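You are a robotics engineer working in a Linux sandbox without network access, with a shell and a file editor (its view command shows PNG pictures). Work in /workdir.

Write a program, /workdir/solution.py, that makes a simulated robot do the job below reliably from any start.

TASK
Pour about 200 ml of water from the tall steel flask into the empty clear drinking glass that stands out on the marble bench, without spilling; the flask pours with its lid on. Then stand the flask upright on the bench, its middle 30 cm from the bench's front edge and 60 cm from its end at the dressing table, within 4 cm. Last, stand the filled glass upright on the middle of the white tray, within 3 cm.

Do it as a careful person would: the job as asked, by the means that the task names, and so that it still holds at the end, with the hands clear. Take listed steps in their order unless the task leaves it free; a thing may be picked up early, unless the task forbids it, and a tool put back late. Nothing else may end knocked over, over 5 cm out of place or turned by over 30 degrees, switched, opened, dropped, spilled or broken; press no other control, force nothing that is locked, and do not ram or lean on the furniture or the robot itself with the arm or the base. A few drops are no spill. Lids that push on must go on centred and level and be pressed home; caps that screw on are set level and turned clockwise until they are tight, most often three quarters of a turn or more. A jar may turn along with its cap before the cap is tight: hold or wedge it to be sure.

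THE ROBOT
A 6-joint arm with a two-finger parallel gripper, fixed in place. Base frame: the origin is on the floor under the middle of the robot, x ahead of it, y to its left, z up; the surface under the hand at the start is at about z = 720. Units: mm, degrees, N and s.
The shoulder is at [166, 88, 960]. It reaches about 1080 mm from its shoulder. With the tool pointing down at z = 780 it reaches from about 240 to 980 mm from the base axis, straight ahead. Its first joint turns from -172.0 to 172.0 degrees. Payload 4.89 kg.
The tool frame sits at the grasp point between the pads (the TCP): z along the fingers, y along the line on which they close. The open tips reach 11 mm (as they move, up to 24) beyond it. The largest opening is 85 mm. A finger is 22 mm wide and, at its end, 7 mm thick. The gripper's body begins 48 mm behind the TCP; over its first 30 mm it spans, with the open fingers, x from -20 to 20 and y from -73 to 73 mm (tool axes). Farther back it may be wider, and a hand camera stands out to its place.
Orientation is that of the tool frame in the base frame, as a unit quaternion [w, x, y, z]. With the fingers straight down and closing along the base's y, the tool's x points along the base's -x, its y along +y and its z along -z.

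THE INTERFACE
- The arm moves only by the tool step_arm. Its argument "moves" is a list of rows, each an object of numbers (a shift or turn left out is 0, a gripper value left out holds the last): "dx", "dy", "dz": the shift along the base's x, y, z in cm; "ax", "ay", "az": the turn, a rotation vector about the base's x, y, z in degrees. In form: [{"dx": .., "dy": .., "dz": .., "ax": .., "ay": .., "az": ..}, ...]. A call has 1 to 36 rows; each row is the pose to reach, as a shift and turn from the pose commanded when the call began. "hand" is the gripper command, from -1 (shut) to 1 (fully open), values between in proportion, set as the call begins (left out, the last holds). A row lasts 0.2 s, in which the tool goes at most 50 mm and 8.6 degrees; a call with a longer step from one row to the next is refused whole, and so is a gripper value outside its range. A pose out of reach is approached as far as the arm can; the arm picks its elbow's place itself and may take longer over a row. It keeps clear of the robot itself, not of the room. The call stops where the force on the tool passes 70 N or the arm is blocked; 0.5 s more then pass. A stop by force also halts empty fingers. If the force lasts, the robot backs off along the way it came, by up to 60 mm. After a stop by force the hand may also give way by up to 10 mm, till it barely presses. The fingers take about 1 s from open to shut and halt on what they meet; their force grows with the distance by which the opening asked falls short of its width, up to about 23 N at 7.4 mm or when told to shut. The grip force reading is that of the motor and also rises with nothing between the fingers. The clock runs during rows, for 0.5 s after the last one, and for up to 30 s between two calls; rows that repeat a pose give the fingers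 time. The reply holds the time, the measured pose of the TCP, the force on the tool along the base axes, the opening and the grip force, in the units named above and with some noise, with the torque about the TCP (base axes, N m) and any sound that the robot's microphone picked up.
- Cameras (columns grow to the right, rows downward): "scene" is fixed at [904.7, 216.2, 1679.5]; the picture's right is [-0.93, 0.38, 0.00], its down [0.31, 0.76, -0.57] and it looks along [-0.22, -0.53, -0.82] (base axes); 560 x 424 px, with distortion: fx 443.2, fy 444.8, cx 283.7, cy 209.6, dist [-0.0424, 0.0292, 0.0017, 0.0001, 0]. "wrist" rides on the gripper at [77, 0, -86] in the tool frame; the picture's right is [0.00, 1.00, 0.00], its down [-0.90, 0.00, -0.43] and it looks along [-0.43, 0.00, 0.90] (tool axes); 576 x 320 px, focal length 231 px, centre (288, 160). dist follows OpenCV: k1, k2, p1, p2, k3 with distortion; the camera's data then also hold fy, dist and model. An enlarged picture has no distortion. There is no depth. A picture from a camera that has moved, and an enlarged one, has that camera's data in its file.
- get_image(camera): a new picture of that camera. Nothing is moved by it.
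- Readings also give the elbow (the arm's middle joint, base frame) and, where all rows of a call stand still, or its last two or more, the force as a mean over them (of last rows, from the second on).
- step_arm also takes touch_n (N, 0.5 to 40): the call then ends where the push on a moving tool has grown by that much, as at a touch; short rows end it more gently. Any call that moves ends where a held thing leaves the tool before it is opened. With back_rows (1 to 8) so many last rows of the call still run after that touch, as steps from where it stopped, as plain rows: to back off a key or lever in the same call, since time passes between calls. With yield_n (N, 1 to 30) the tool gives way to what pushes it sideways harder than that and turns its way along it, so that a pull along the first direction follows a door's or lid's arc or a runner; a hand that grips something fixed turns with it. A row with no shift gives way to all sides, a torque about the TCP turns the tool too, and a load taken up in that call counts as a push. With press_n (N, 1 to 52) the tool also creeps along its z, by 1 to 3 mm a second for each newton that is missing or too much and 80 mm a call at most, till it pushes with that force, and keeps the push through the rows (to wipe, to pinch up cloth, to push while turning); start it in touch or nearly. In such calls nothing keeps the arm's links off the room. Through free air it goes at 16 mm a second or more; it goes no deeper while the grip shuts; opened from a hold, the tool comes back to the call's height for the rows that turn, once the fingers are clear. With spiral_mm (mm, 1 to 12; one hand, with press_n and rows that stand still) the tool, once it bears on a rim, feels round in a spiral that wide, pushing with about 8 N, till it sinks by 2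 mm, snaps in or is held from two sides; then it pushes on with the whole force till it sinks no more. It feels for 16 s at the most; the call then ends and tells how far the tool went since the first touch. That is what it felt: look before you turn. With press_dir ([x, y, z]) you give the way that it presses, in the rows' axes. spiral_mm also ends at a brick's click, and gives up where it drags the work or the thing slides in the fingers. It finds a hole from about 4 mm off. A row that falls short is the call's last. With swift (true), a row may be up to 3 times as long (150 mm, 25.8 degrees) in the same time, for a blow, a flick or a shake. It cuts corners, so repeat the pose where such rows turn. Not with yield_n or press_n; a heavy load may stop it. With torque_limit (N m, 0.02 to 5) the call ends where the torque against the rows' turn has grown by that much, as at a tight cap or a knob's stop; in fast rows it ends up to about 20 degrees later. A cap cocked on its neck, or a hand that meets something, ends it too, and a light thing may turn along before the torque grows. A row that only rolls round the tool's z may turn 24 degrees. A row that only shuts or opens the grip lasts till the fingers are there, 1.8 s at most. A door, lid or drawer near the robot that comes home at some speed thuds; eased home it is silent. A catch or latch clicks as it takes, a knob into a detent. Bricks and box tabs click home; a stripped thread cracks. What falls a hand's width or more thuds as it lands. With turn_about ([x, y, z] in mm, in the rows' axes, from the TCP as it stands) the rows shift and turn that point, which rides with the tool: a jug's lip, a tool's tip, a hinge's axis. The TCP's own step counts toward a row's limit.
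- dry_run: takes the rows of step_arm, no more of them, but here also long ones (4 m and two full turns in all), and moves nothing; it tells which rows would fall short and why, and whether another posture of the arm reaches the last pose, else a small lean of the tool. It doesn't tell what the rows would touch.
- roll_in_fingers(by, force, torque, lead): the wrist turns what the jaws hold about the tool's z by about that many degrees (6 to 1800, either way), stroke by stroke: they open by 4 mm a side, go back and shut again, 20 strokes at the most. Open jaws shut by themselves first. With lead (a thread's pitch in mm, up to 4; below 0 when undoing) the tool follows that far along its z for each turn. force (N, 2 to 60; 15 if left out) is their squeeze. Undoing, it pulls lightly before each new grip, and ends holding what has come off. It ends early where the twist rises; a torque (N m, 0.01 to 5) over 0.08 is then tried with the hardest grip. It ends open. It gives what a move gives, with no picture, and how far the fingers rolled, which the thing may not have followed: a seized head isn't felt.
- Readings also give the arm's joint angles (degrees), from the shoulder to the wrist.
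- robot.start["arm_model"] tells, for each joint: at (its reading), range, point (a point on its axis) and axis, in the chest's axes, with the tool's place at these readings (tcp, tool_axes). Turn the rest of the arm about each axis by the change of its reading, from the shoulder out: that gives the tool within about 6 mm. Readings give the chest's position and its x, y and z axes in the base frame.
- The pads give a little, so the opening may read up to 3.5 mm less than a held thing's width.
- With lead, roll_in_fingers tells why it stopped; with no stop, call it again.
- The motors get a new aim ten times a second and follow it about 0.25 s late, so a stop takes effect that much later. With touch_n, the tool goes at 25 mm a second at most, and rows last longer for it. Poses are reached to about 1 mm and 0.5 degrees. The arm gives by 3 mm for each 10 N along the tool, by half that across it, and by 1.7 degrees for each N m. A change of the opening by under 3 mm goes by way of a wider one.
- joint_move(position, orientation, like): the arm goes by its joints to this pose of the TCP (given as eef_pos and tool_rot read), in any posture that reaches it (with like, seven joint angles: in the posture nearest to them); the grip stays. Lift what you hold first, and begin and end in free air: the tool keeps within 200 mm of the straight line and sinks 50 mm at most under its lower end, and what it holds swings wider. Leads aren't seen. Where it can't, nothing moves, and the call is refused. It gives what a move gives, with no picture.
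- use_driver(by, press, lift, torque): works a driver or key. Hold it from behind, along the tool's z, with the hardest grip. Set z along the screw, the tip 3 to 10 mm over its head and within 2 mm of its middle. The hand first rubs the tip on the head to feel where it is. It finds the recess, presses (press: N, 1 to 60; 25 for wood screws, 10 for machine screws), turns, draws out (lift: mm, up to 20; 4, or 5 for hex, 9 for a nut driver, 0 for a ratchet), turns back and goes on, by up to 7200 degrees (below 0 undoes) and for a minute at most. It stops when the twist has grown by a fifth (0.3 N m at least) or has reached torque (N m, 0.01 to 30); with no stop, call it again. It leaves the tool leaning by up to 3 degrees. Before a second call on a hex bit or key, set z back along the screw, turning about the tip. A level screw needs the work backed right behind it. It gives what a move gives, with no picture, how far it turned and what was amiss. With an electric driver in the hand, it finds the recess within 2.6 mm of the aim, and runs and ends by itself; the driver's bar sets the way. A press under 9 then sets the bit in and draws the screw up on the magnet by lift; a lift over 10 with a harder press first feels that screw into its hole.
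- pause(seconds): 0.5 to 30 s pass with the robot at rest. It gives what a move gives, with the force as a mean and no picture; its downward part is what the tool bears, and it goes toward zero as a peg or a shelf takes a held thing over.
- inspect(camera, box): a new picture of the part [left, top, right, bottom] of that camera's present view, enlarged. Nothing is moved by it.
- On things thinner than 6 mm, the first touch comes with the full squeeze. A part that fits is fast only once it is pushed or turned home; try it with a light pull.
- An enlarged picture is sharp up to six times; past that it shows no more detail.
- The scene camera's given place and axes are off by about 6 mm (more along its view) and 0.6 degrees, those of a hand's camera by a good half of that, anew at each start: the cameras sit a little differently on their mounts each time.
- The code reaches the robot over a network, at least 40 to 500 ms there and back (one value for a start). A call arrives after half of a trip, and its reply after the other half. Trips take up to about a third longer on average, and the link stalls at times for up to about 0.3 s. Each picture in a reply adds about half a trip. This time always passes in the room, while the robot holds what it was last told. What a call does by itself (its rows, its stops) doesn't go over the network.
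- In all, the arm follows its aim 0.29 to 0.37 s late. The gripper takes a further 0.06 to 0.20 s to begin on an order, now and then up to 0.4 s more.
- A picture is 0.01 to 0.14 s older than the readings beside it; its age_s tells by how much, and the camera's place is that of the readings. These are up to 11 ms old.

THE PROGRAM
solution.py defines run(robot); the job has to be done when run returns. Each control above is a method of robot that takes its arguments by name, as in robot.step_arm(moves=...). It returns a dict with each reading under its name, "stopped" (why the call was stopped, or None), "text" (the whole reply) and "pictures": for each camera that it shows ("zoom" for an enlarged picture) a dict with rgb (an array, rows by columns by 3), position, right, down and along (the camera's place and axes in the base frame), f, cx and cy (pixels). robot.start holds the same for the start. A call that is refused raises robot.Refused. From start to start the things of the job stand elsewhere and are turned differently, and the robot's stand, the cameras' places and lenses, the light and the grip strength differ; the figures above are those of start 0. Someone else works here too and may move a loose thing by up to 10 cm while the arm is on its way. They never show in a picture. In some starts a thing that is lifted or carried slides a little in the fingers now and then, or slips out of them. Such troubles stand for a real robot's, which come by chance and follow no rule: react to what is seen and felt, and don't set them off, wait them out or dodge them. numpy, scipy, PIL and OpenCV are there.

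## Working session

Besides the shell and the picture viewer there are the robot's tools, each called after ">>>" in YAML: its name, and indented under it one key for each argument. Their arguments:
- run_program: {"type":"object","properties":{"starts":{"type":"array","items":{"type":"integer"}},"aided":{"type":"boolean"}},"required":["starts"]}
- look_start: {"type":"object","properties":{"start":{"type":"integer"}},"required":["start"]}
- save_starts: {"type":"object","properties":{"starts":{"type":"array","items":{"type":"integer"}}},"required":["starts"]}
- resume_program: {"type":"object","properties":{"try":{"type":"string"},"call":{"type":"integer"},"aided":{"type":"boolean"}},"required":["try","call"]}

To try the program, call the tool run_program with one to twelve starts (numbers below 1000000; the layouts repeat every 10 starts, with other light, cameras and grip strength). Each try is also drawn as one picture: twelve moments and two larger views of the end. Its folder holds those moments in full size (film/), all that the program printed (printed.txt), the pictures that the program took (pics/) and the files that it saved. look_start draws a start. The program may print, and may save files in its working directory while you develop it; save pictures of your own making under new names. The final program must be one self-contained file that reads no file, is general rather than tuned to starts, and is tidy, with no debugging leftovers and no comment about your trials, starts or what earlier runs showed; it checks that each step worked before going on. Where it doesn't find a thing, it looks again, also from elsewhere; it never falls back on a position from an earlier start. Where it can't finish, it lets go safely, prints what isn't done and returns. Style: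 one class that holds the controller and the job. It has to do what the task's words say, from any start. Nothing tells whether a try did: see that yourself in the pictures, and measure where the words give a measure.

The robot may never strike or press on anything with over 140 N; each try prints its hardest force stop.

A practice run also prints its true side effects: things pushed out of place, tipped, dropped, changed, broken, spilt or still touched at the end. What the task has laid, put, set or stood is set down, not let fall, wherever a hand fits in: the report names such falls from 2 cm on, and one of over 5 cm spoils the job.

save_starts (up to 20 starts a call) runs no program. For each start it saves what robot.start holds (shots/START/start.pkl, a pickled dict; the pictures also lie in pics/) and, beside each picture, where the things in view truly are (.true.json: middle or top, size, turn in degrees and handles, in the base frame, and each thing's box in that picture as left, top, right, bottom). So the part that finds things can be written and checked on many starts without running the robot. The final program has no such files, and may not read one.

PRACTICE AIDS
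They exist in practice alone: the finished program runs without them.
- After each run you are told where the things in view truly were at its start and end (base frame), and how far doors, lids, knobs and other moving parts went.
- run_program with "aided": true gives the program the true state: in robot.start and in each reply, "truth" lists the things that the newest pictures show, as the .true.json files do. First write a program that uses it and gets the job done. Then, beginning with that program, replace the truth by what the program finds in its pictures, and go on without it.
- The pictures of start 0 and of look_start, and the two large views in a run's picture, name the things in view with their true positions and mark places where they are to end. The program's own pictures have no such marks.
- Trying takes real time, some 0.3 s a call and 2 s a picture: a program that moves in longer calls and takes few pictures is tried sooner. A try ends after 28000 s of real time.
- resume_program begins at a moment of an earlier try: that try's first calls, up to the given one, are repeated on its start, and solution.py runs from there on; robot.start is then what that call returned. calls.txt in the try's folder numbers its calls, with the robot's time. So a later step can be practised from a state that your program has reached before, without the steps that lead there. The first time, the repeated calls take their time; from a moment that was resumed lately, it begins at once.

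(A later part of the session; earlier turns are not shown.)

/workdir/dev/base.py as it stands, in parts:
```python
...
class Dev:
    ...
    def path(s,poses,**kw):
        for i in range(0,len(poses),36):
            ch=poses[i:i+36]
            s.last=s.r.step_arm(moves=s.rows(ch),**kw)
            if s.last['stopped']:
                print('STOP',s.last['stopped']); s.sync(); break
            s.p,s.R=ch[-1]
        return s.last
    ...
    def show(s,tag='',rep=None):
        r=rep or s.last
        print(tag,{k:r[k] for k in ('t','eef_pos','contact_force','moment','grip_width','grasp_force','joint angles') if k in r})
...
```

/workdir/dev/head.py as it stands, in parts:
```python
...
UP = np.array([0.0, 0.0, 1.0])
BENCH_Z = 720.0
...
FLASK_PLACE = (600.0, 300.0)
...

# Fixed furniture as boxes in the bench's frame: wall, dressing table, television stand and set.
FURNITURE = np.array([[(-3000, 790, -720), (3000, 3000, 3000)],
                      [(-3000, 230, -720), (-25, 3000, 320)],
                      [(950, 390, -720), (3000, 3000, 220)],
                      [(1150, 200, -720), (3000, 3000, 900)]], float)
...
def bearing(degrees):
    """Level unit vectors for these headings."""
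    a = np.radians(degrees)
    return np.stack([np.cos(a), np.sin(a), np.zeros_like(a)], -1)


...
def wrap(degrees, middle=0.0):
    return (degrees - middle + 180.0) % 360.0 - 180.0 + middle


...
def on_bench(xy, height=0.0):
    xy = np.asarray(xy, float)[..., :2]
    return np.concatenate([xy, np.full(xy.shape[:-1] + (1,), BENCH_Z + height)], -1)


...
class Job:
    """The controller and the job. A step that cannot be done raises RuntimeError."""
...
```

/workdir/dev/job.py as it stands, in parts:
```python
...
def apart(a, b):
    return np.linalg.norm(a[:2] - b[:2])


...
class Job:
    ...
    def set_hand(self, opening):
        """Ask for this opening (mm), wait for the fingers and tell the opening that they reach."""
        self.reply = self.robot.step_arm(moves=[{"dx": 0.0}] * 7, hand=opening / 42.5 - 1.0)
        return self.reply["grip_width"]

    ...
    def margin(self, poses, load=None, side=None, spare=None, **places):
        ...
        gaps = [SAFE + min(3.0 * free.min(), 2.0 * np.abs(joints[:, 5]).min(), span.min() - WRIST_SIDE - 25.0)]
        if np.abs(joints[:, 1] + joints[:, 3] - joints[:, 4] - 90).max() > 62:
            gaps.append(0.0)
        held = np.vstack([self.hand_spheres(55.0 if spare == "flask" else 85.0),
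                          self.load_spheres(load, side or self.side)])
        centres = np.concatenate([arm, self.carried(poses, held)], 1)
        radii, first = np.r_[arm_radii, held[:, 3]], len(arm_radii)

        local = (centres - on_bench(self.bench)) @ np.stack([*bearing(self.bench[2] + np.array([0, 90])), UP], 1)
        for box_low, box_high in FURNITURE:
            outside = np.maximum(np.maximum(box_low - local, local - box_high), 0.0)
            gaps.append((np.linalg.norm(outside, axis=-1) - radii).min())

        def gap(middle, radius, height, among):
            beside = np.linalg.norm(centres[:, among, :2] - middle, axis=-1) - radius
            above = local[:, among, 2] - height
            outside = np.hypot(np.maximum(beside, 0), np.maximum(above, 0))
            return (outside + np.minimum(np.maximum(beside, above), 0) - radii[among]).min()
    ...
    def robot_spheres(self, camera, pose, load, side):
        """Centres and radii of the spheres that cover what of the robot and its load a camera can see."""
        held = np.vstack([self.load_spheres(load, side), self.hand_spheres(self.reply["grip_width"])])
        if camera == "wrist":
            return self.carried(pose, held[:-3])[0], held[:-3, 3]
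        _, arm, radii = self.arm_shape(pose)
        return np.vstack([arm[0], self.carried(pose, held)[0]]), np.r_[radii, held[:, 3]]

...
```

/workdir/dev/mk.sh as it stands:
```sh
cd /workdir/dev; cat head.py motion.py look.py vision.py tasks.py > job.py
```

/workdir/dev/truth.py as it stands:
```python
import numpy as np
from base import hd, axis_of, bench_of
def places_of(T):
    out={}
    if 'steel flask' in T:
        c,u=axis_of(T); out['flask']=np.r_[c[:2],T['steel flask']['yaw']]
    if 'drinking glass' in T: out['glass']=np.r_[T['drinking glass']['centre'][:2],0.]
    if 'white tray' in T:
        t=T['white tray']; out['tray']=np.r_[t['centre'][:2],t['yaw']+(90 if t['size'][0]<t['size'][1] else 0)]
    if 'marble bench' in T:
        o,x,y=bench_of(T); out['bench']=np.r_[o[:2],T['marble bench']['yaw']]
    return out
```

View /tmp/w.png

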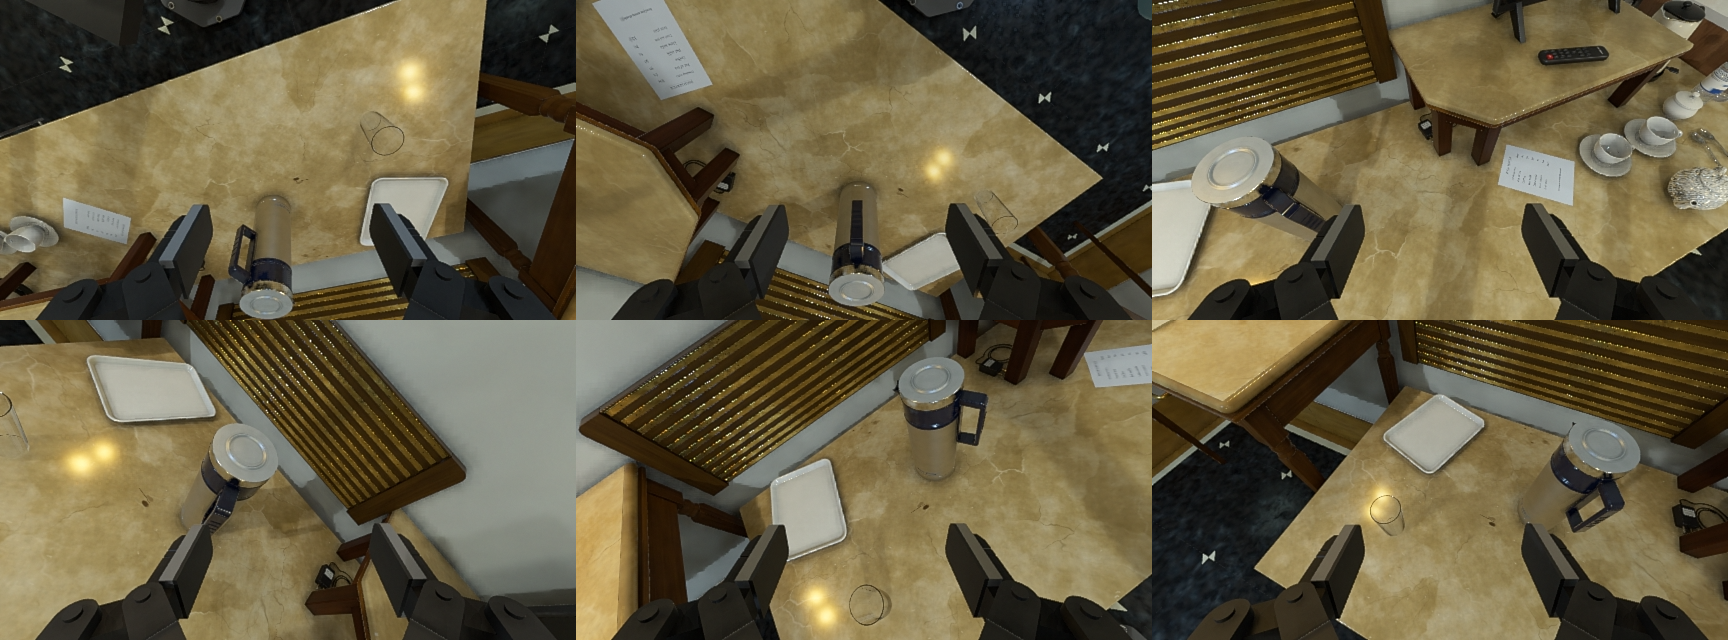

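View /tmp/s.png

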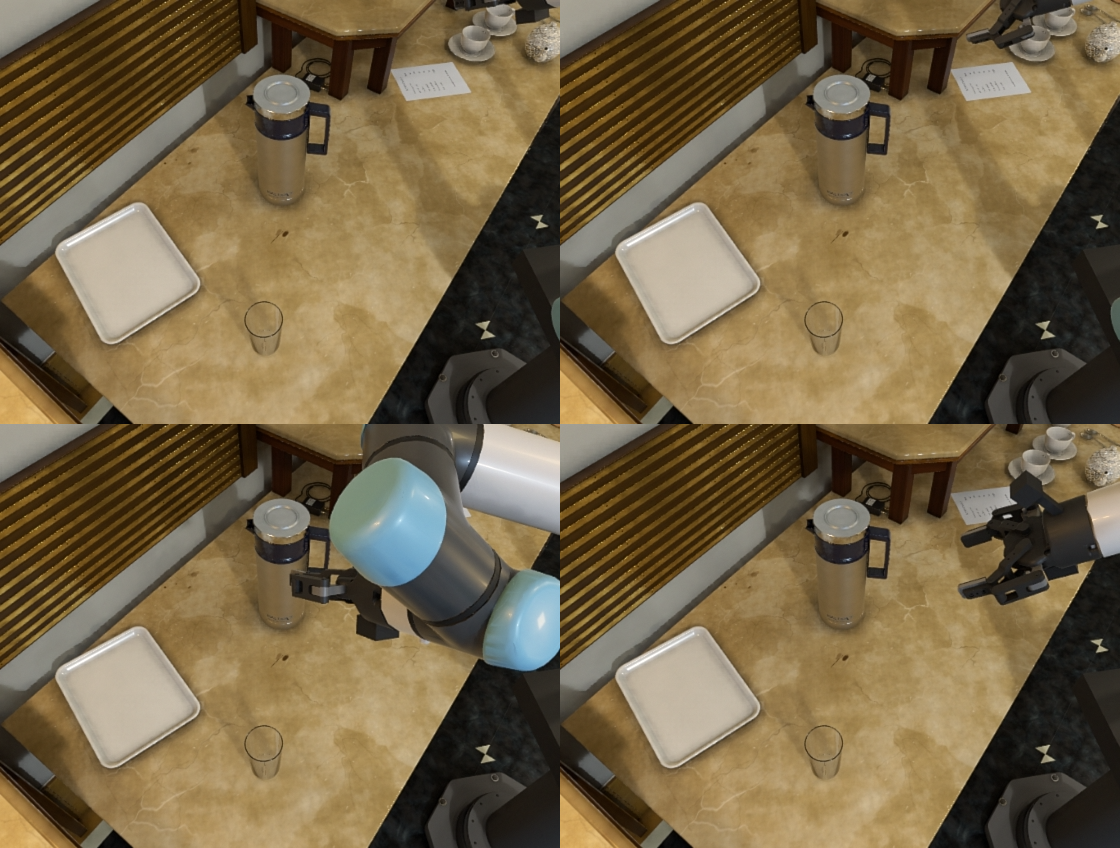

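```bash
cd /workdir/dev; cat > show.py <<'E'
import pickle,sys,numpy as np,cv2
# show.py out cols camera name run:lookidx...
out,cols,cam=sys.argv[1],int(sys.argv[2]),sys.argv[3]; ims=[]
for a in sys.argv[4:]:
    r,name,*idx=a.split(':'); D=pickle.load(open(f'/workdir/runs/{r}/dump.pkl','rb'))
    Ls=[L for L in D['looks'] if str(L['name'])==name and any(c==cam for c,p in L['pics'])]
    if idx: Ls=[Ls[int(i)] for i in idx[0].split(',')]
    for L in Ls:
        im=dict(L['pics'])[cam]['rgb'].copy(); cv2.putText(im,f"{r[-2:]} #{L['n']}",(2,12),0,.45,(0,255,0),1); ims.append(im)
h=max(i.shape[0] for i in ims); w=max(i.shape[1] for i in ims)
M=np.zeros((h*((len(ims)+cols-1)//cols),w*cols,3),np.uint8)
for k,i in enumerate(ims): M[k//cols*h:k//cols*h+i.shape[0],k%cols*w:k%cols*w+i.shape[1]]=i
cv2.imwrite(out,M[...,::-1])
E
python show.py /tmp/w.png 3 wrist 019_start30:flask 019_start37:flask
```

```text
(no output)
```

View /tmp/w.png

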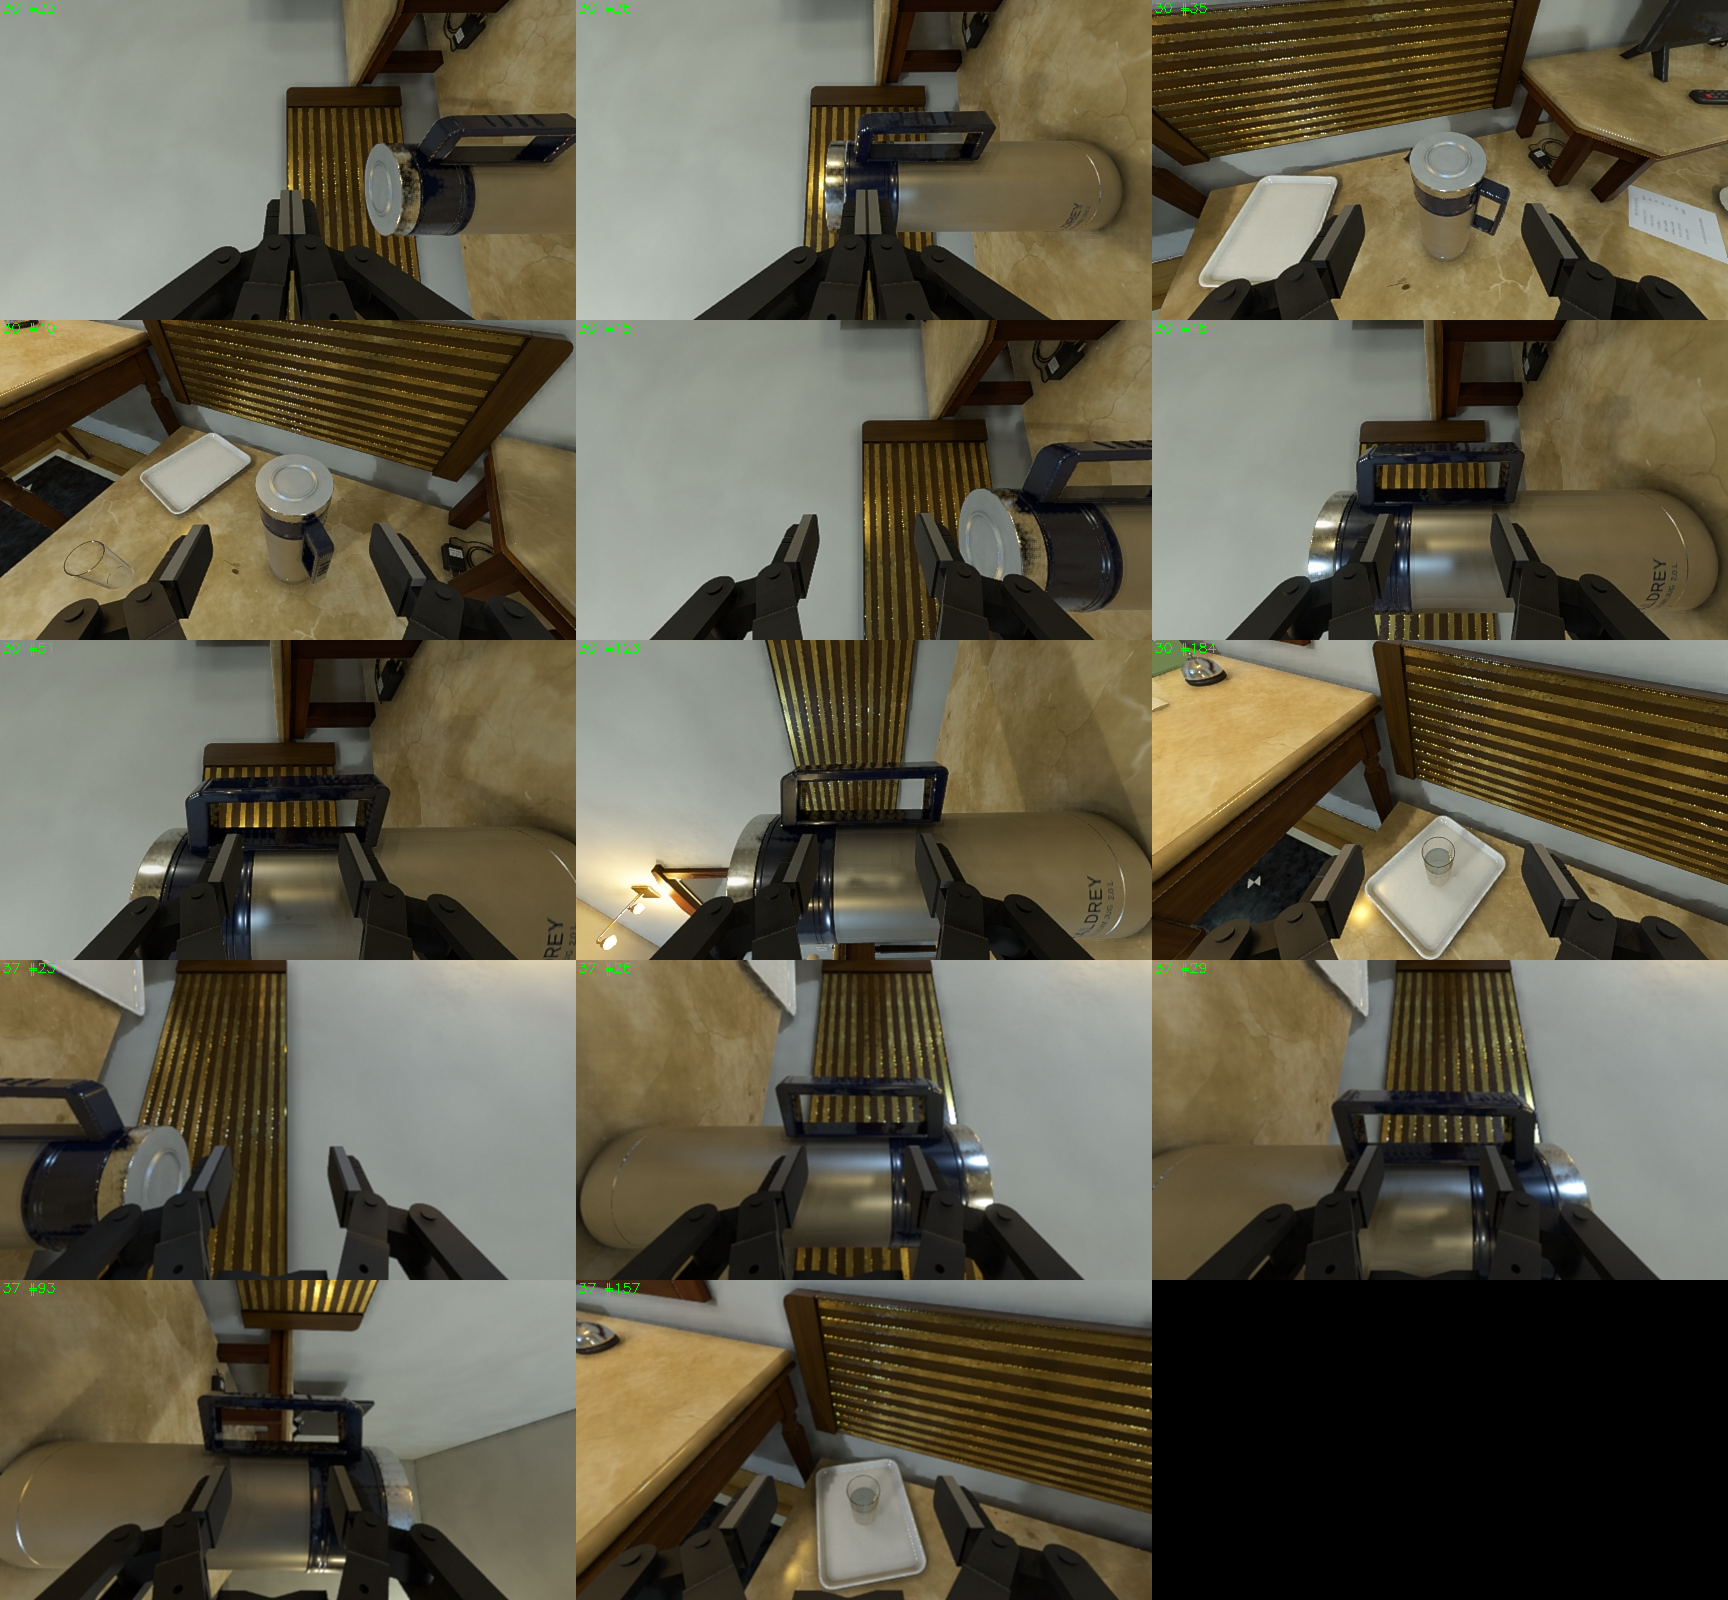

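```bash
cd /workdir/dev; python show.py /tmp/w.png 3 wrist 019_start30:glass:0,1,2 019_start35:glass:0,1,2 019_start37:glass:1,2,3 019_start32:tray:0,1,2; python show.py /tmp/s.png 4 scene 019_start30:glass:0,5,-3,-1 019_start35:glass:0,5,-3,-1 019_start39:glass:0,5,-3,-1; python -c "
import cv2;i=cv2.imread('/tmp/s.png');cv2.imwrite('/tmp/s.png',cv2.resize(i,None,fx=.7,fy=.7,interpolation=cv2.INTER_AREA))"
```

```text
(no output)
```

View /tmp/w.png

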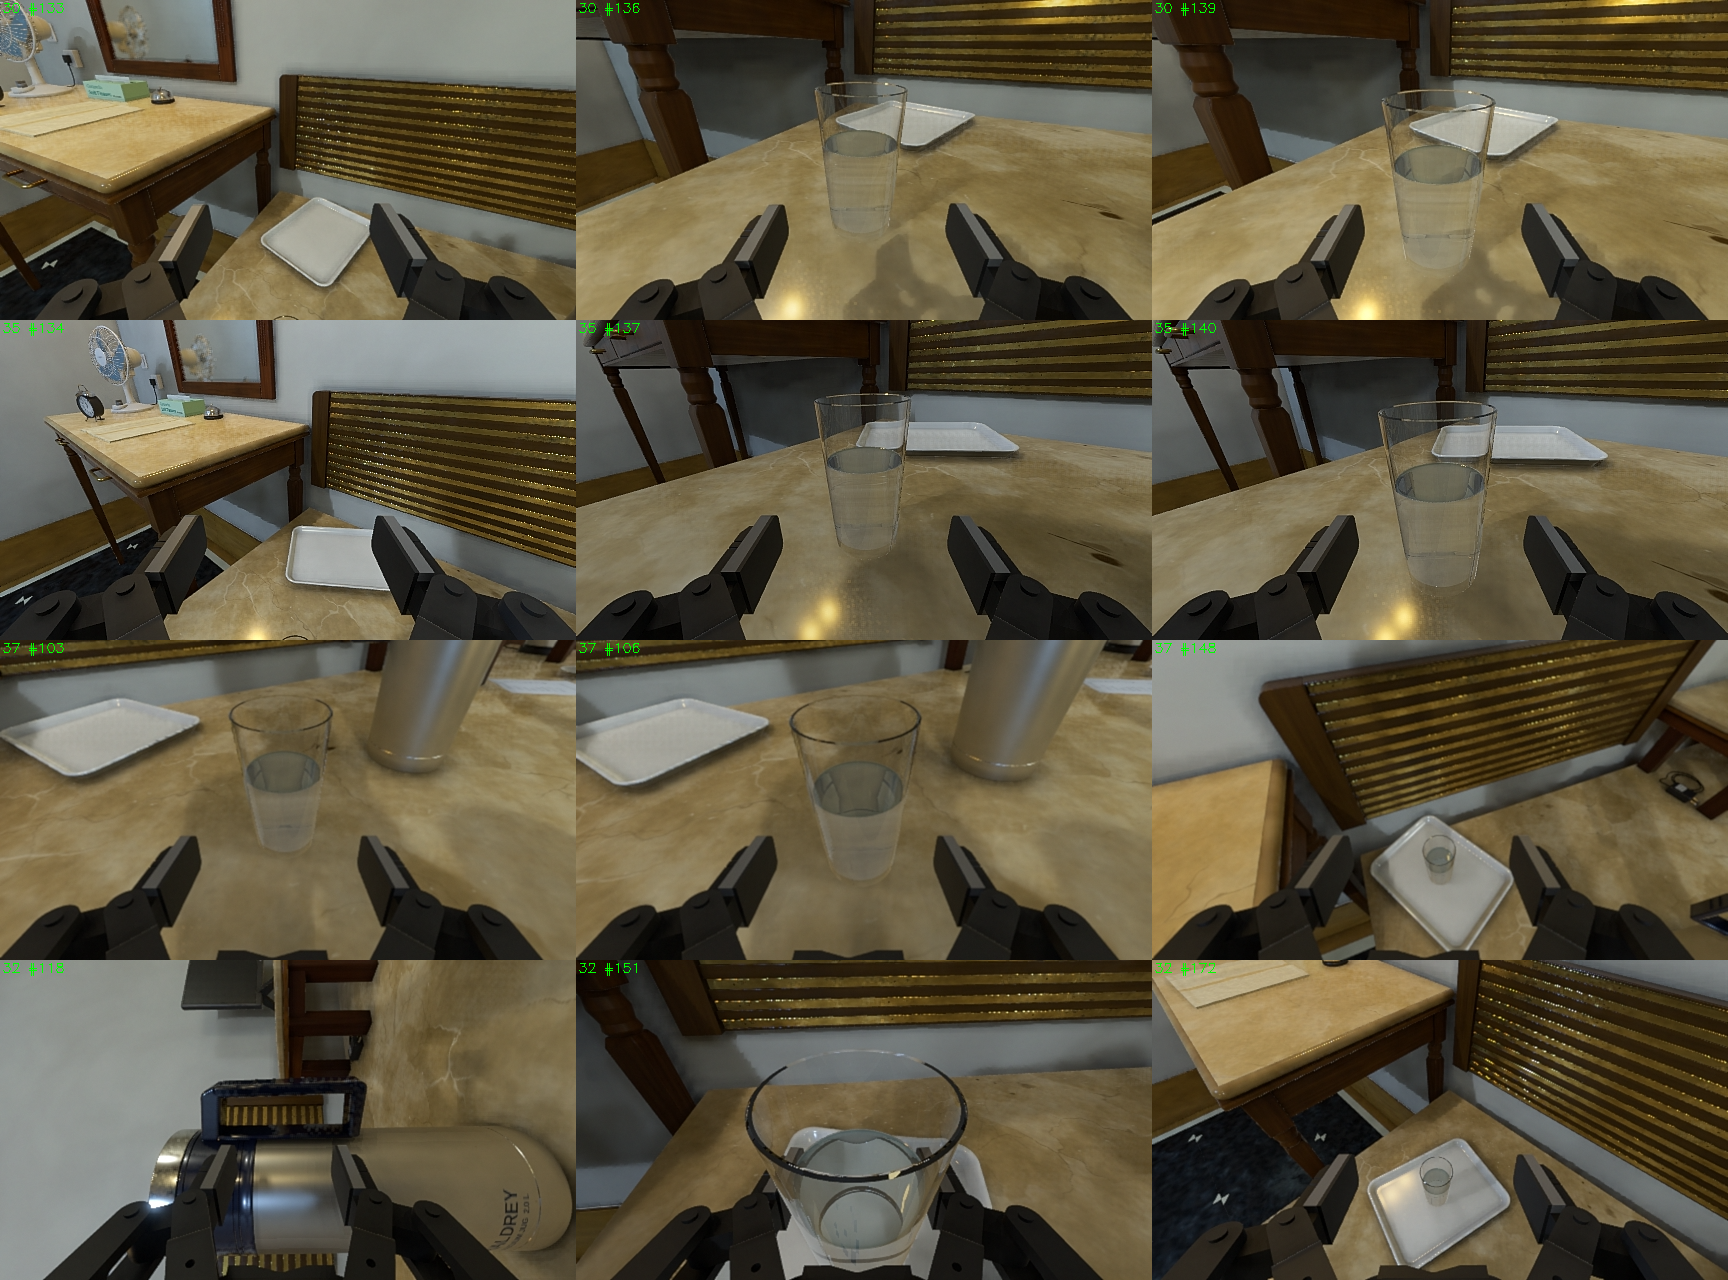

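View /tmp/s.png

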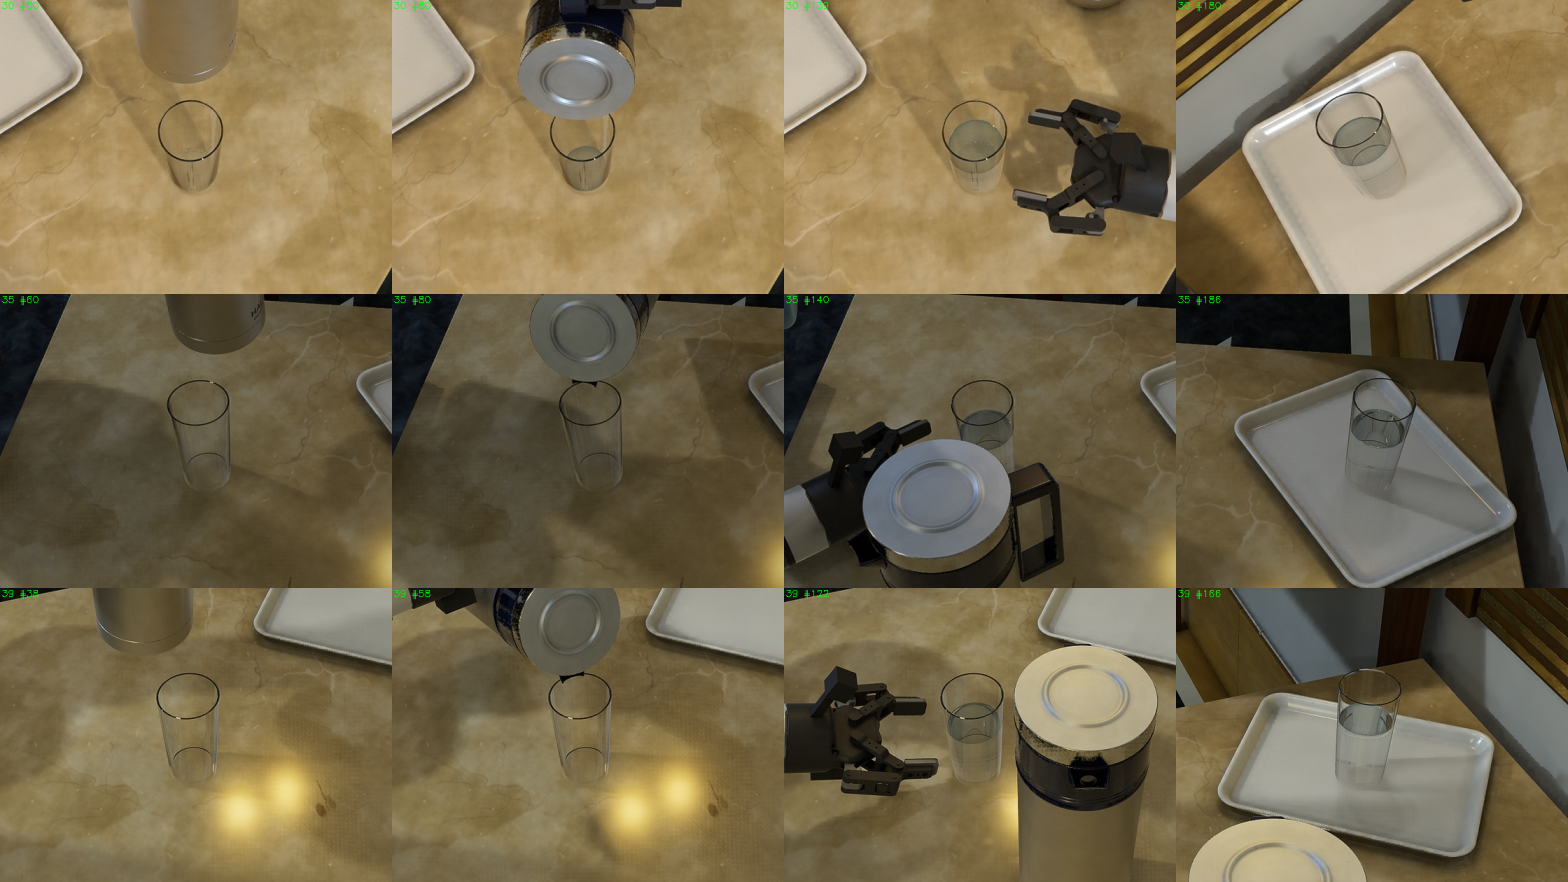

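```bash
cd /workdir/runs; grep -c 'still_there False\|glass_stays False' 01[5-9]_start*/printed.txt | grep -v ':0'; cat > /tmp/a.py <<'E'
import pickle,sys,glob; sys.path.insert(0,'/workdir/dev')
from job import *
from truth import places_of
np.set_printoptions(precision=0,suppress=True,linewidth=200)
for f in sorted(glob.glob('/workdir/runs/01[689]*/dump.pkl')):
    D=pickle.load(open(f,'rb')); last={}; out=[]
    for L in D['looks']:
        P=places_of(L['T'])
        for n in('flask','glass','tray'):
            if n in P and L['load']!=n:
                if n in last and apart(P[n],last[n])>8: out.append(f"{n}#{L['n']}:{apart(P[n],last[n]):.0f}")
                last[n]=P[n]
            elif L['load']==n: last.pop(n,None)
    print(f.split('/')[3],out)
E
python /tmp/a.py; du -sh /workdir/runs; df -h /workdir | tail -1
```

```text
016_start21/printed.txt:1
016_start25/printed.txt:1
016_start26/printed.txt:3
016_start27/printed.txt:4
016_start29/printed.txt:1
018_start22/printed.txt:1
018_start29/printed.txt:1
016_start20 ['flask#36:11']
016_start21 ['flask#37:20', 'tray#165:142']
016_start22 ['flask#37:20']
016_start24 []
016_start25 ['flask#36:11', 'flask#142:227', 'flask#147:155']
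016_start26 ['flask#37:22', 'flask#56:15', 'flask#282:191', 'flask#287:188']
016_start27 ['flask#174:16', 'flask#295:9', 'flask#300:89']
016_start28 []
016_start29 ['flask#126:218', 'flask#131:221']
018_start20 ['flask#36:11']
018_start21 ['flask#37:20']
018_start22 ['flask#37:20']
018_start23 []
018_start24 []
018_start25 ['flask#36:11']
018_start26 ['flask#37:22', 'flask#56:15']
018_start27 []
018_start28 []
018_start29 []
019_start30 ['flask#35:11']
019_start31 ['flask#36:20']
019_start32 ['flask#36:27']
019_start33 []
019_start34 []
019_start35 ['flask#35:13']
019_start36 ['flask#36:23', 'flask#55:14']
019_start37 []
019_start38 []
019_start39 []
1.8G	/workdir/runs
/dev/vda        252G  3.2G   78G   4% /
```

```bash
cd /workdir/dev; cat > vision.py <<'E'
    # ------------------------------------------------------------------ seeing

    @staticmethod
    def pixels(camera, points):
        """Where points of the base frame lie in a camera's picture."""
        axes = np.array([camera["right"], camera["down"], camera["along"]])
        x, y, depth = np.moveaxis((points - np.asarray(camera["position"])) @ axes.T, -1, 0)
        x, y = x / np.maximum(depth, 1e-3), y / np.maximum(depth, 1e-3)
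        if camera.get("dist") is not None:
            k1, k2, p1, p2, k3 = camera["dist"]
            x, y = np.clip(x, -2.0, 2.0), np.clip(y, -2.0, 2.0)
            r2 = np.minimum(x * x + y * y, 1.5)
            grow = 1 + r2 * (k1 + r2 * (k2 + r2 * k3))
            x, y = x * grow + 2 * p1 * x * y + p2 * (r2 + 2 * x * x), y * grow + p1 * (r2 + 2 * y * y) + 2 * p2 * x * y
        return np.stack([camera["f"] * x + camera["cx"], camera.get("fy", camera["f"]) * y + camera["cy"]], -1)

    @staticmethod
    def corrected(camera, mount):
        """A camera shifted (mm) and turned (degrees) along its own axes."""
        axes = np.array([camera["right"], camera["down"], camera["along"]])
        right, down, along = Rotation.from_rotvec(mount[3:], degrees=True).as_matrix().T @ axes
        return {**camera, "position": camera["position"] + mount[:3] @ axes, "right": right, "down": down,
                "along": along}

    def view_of(self, name, picture):
        """A picture's corrected camera, its brightness, yellowness and thin dark lines, and the robot in it."""
        red, green, blue = cv2.split(np.log(cv2.GaussianBlur(np.float32(picture["rgb"]), (0, 0), 0.6) + 8.0))
        light = 0.6 * red + 0.4 * green
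        lines = np.minimum(cv2.morphologyEx(light, cv2.MORPH_BLACKHAT, np.ones((5, 5), np.uint8)), 0.25)
        return {**self.corrected(picture, self.mounts[name]), "name": name, "given": picture, "light": light,
                "yellow": cv2.GaussianBlur(light - blue, (0, 0), 0.6), "lines": lines,
                "robot": self.robot_spheres(name, self.pose, self.load, self.side)}

    def unhidden(self, view, name=None):
        """The view with NaN wherever the robot, the flask or the dressing table may hide the named thing."""
        height, width = view["light"].shape
        u, v = np.meshgrid(np.arange(2.0, width, 4.0), np.arange(2.0, height, 4.0))
        rays = np.stack([(u - view["cx"]) / view["f"], (v - view["cy"]) / view["f"], 1.0 + 0 * u], -1)
        rays, eye = rays @ np.array([view["right"], view["down"], view["along"]]), view["position"]
        hidden = self.hidden(eye, eye + 3000.0 * rays, *view["robot"])
        if name != "flask" and self.load != "flask" and self.places["flask"] is not None:
            body = np.linspace(on_bench(self.places["flask"], 40.0), on_bench(self.places["flask"], 285.0), 8)
            hidden |= self.hidden(eye, eye + 3000.0 * rays, body, np.full(8, 64.0))
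        if self.bench is not None:
            low, high = FURNITURE[1]
            reach = (BENCH_Z + high[2] - 30.0 - eye[2]) / np.minimum(rays[..., 2:], -1e-3)
            local = self.in_bench_frame(eye + reach * rays)
            hidden |= (reach[..., 0] > 0) & (local[..., 0] < high[0]) & (local[..., 1] > low[1])
        hidden = cv2.resize(np.uint8(hidden), (width, height), interpolation=cv2.INTER_NEAREST) > 0
        return {**view, **{key: np.where(hidden, np.float32("nan"), view[key]) for key in ("light", "yellow", "lines")}}

    def in_bench_frame(self, points):
        return (points - on_bench(self.bench)) @ np.stack([*bearing(self.bench[2] + np.array([0, 90])), UP], 1)

    def bench_grid(self, step, height, low=(0.0, 0.0), high=BENCH_SIZE):
        """Points at a height above a part of the bench, as the pixels of a picture from straight above."""
        grid = np.stack(np.meshgrid(np.arange(low[0], high[0], step), np.arange(low[1], high[1], step)), -1)
        return on_bench(self.bench, height) + grid @ bearing(self.bench[2] + np.array([0, 90]))

    def sample(self, view, key, points):
        """The values of a view at points (rows by columns by 3); NaN where it does not show them."""
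        where = np.float32(np.clip(self.pixels(view, points), -10.0, 1e4) - 0.5)
        return cv2.remap(view[key], where, None, cv2.INTER_LINEAR, borderValue=np.nan)

    def calibrate(self, views):
        """Correct both cameras' mounts, so that the marble's pattern lies at one place in all views."""
        step, size, reach = 2.5, 32, 9
        grid = self.bench_grid(step, 0.0)
        used = [view for view in views if view["name"] == "wrist"] + [v for v in views if v["name"] == "scene"][:2]
        maps = [self.sample(self.unhidden(view), "light", grid) for view in used]
        maps = [np.clip(cv2.GaussianBlur(m, (7, 7), 1.0) - cv2.GaussianBlur(m, (15, 15), 4.0), -0.04, 0.04)
                for m in maps]
        pairs, points = [], []
        for a, b in itertools.combinations(range(len(used)), 2):
            for row, column in itertools.product(*(range(reach, n - size - reach, 24) for n in grid.shape[:2])):
                patch = maps[a][row:row + size, column:column + size]
                field = maps[b][row - reach:row + size + reach, column - reach:column + size + reach]
                if used[a]["name"] == "scene" or np.isnan(patch.sum() + field.sum()):
                    continue
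                fit = cv2.matchTemplate(field, patch, cv2.TM_CCOEFF_NORMED)
                i, j = np.unravel_index(fit.argmax(), fit.shape)
                if fit[i, j] > 0.55 and 0 < i < 2 * reach and 0 < j < 2 * reach:
                    shift = [k - reach + (f[2] - f[0]) / (4 * f[1] - 2 * f[0] - 2 * f[2] + 1e-6)
                             for k, f in ((i, fit[i - 1:i + 2, j]), (j, fit[i, j - 1:j + 2]))]
                    middle = grid[row:row + size, column:column + size].mean((0, 1))
                    pairs.append((a, b))
                    points.append((middle, middle + shift @ (np.array([grid[1, 0], grid[0, 1]]) - grid[0, 0])))
        if len(pairs) < 20:
            return
        pairs, points = np.array(pairs), np.array(points)
        keys = ("right", "down", "along")
        rays = np.einsum("nkij,nkj->nki", np.array([[view[key] for key in keys] for view in used])[pairs],
                         points - np.array([view["position"] for view in used])[pairs])

        def misfit(mounts):
            cameras = [self.corrected(view["given"], mounts[6:] if view["name"] == "scene" else mounts[:6])
                       for view in used]
            eyes = np.array([camera["position"] for camera in cameras])[pairs]
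            sights = np.einsum("nki,nkij->nkj", rays, np.array([[c[key] for key in keys] for c in cameras])[pairs])
            hits = eyes + sights * (BENCH_Z - eyes[..., 2:]) / sights[..., 2:]
            return np.r_[(hits[:, 0] - hits[:, 1])[:, :2].ravel(), 0.7 * mounts / MOUNT_ERRORS]

        mounts = least_squares(misfit, np.zeros(12), loss="soft_l1", f_scale=2.0).x
        mounts = least_squares(misfit, mounts, loss="cauchy", f_scale=1.2).x
        self.debug = pairs, misfit(mounts)[:-12].reshape(-1, 2), misfit(0 * mounts)[:-12].reshape(-1, 2)
        self.mounts = {"wrist": mounts[:6], "scene": mounts[6:]}
        for view in views:
            view.update(self.corrected(view["given"], self.mounts[view["name"]]))

    def find_bench(self, views):
        """The bench's place, from its front edge and its end, where the marble meets the dark floor."""
        step, half = 4.0, 1200.0
        grid = on_bench(np.stack(np.meshgrid(*[np.arange(-half, half, step)] * 2), -1))
        maps = np.array([self.sample(self.unhidden(view), "light", grid) for view in views if view["name"] == "wrist"])
        top = np.float32(np.ma.median(np.ma.masked_invalid(maps), 0).filled(np.nan))

        def contrast(points, inward, reaches):
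            total = 0.0
            for reach in reaches:
                inside, outside = (cv2.remap(top, np.float32((points + s * reach * inward)[..., :2] + half) / step,
                                             None, cv2.INTER_LINEAR, borderValue=np.nan) for s in (1, -1))
                total += np.nan_to_num(np.clip(inside - outside, -0.8, 0.8) / 0.8 - 0.3).sum(1)
            return total / len(reaches)

        heading, distance = 0.0, 400.0
        for turns, shifts, reaches in ((np.arange(0, 360, 2.0), np.arange(-300, 300, 10.0), (20, 40)),
                                       (np.arange(-3, 3, 0.2), np.arange(-30, 30, 1.5), (3, 8, 20))):
            lines = np.array(list(itertools.product(heading + turns, distance + shifts)))
            along, inward = (bearing(lines[:, :1] + turn) for turn in (0.0, 90.0))
            front = contrast(lines[:, 1:, None] * inward + np.arange(-800, 800, 25.0)[:, None] * along, inward, reaches)
            heading, distance = lines[front.argmax()]
        along, inward = bearing(heading + np.array([0, 90]))
        corners = distance * inward + np.arange(-1100.0, 200.0, 1.5)[:, None] * along
        depths = np.arange(20.0, 400.0, 12.0)[:, None]
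        end = contrast(corners[:, None] + depths * inward - END_SKEW * (depths - FLASK_PLACE[1]) * along, along,
                       (3, 8, 20))
        self.debug_bench = front.max(), end.max()
        return np.r_[corners[end.argmax(), :2], heading] if front.max() > 8.0 and end.max() > 4.0 else None
E
python - <<'E'
s=open('head.py').read()
s=s.replace('''# Fixed furniture as''','''BENCH_SIZE = (1250.0, 780.0)                         # the part of it that is searched
END_SKEW = 0.035                                     # its end is not quite square to its front edge
MOUNT_ERRORS = np.array([3.0, 3.0, 4.0, 0.35, 0.35, 0.35, 6.0, 6.0, 10.0, 0.6, 0.6, 0.6])     # wrist, scene
# Fixed furniture as''')
open('head.py','w').write(s)
s=open('motion.py').read()
s=s.replace("        local = (centres - on_bench(self.bench)) @ np.stack([*bearing(self.bench[2] + np.array([0, 90])), UP], 1)\n","        local = self.in_bench_frame(centres)\n")
open('motion.py','w').write(s)
E
sh mk.sh
cat > off.py <<'E'
import pickle,sys,glob,time; sys.path.insert(0,'/workdir/dev')
from job import *
from truth import places_of
np.set_printoptions(precision=1,suppress=True,linewidth=220)
class R:
    def __init__(s,start): s.start=start
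def dumps(pat): return sorted(f for p in pat for f in glob.glob(f'/workdir/runs/{p}/dump.pkl'))
def views_of(j,L):
    j.pose,j.load,j.side=L['pose'],L['load'],L['side']; j.reply={**j.reply,'grip_width':L['width']}
    return [j.view_of(c,p) for c,p in L['pics']]
def begin(f):
    D=pickle.load(open(f,'rb')); j=Job(R(D['start'])); V=[v for L in D['looks'][:6] for v in views_of(j,L)]
    return D,j,V
def calibrated(f):
    import os
    D,j,V=begin(f); c=f.replace('dump.pkl','cal.pkl')
    if os.path.exists(c):
        j.mounts,j.bench=pickle.load(open(c,'rb'))
        for v in V: v.update(j.corrected(v['given'],j.mounts[v['name']]))
    else:
        j.bench=j.find_bench(V); j.calibrate(V); j.bench=j.find_bench(V); pickle.dump((j.mounts,j.bench),open(c,'wb'))
    return D,j,V
E
cat > t_cal.py <<'E'
from off import *
for f in dumps(sys.argv[1:]):
    D,j,V=begin(f); T=places_of(D['looks'][5]['T'])['bench']
    def err(b): return None if b is None else np.r_[(b[:2]-T[:2])@bearing(T[2]+np.array([0,90]))[:,:2].T,wrap(b[2]-T[2])]
    t=time.time(); j.bench=j.find_bench(V); e0=err(j.bench); t1=time.time(); j.calibrate(V); t2=time.time(); j.bench=j.find_bench(V)
    p,r,r0=j.debug; n=np.linalg.norm(r,axis=1)
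    print(f.split('/')[3],e0,err(j.bench),np.array(j.debug_bench),'n',len(p),'scene',(p[:,1]>5).sum(),'med %.2f->%.2f'%(np.median(np.linalg.norm(r0,axis=1)),np.median(n)),'in %.2f'%(n<2).mean(),np.round(j.mounts['wrist'][:3],1),np.round(j.mounts['wrist'][3:],2).tolist(),j.mounts['scene'],'%.1f %.1f'%(t1-t,t2-t1))
E
python t_cal.py '019*'
```

```text
019_start30 [3.6 1.8 0.2] [ 0.6 -4.2  0.2] [36.3 19.3] n 1206 scene 805 med 7.97->0.66 in 0.77 [-1.9 -2.8 -2.3] [0.16, 0.08, 0.42] [ 3.5 -1.3  6.9  0.1  0.1 -0.2] 0.4 1.0
019_start31 [ 6.8 -6.6  0.8] [-1.2  0.  -0.4] [21.4 19.5] n 577 scene 165 med 13.53->1.67 in 0.55 [-1.1 -2.6 -1. ] [0.29, -0.16, 0.49] [-4.2  6.  -3.2 -0.3 -0.2  0. ] 0.4 0.8
019_start32 [ 3.8  6.3 -0.2] [-1.8  0.5  0. ] [32.1 20.1] n 928 scene 556 med 9.68->0.80 in 0.75 [ 1.5  2.2 -4.8] [0.35, 0.21, 0.09] [ 0.8  1.1 -3.4 -0.3 -0.2  0.4] 0.3 0.8
019_start33 [-0.3 -0.9  0. ] [-1.8 -1.9  0. ] [30.9 19.7] n 1168 scene 491 med 9.85->0.90 in 0.62 [ 2.  -0.1 -0.3] [0.11, 0.07, 0.01] [ 8.6 -5.6 -1.3 -0.3  0.3  0.4] 0.4 1.0
019_start34 [-9.5 -6.   0. ] [-2.4  0.2 -0.2] [27.3 18. ] n 1010 scene 385 med 8.57->0.69 in 0.86 [-0.8  1.5  5.8] [-0.16, -0.09, -0.11] [ 2.1 -0.7 -0.6  0.   0.5  0.3] 0.4 0.9
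019_start35 [-4.  -2.7  0.4] [-1.7 -0.1  0.2] [12.  19.6] n 592 scene 366 med 8.90->1.00 in 0.72 [1.2 3.3 3.3] [0.15, -0.31, -0.07] [-2.7 -0.2 -6.2 -0.3 -0.1  0.2] 0.4 0.6
019_start36 [-4.1 -6.2  0. ] [ 2.1 -4.7  0.2] [27.1 19.4] n 1354 scene 768 med 8.26->0.89 in 0.65 [ 1.2 -2.1 12.8] [0.04, 0.12, -0.11] [ 3.7 -3.7 12.4 -0.4 -0.2  0.3] 0.4 1.1
019_start37 [ 8.2  3.2 -0.6] [-2.6  0.8 -0.2] [30.8 18.9] n 802 scene 393 med 9.35->0.62 in 0.80 [ 3.7  1.7 -3.5] [0.13, 0.3, -0.01] [ 8.  -2.3  1.4  0.  -0.1 -0. ] 0.4 0.8
019_start38 [-5.6 -1.6 -0.2] [-5.6 -3.7  0. ] [19.5 16.6] n 791 scene 212 med 3.78->0.76 in 0.69 [-0.8 -0.5 -1.6] [-0.0, 0.09, -0.1] [11.4  5.5  5.7 -0.3  0.3 -0. ] 0.4 0.9
019_start39 [ 1.3 -7.2  0.6] [-1.1 -0.9  0.2] [22.8 20.1] n 746 scene 268 med 10.33->0.96 in 0.68 [ 1.3  3.6 -1.1] [-0.12, -0.11, 0.39] [ 5.3  1.5  0.4 -0.2  0.2  0.1] 0.4 0.9
```

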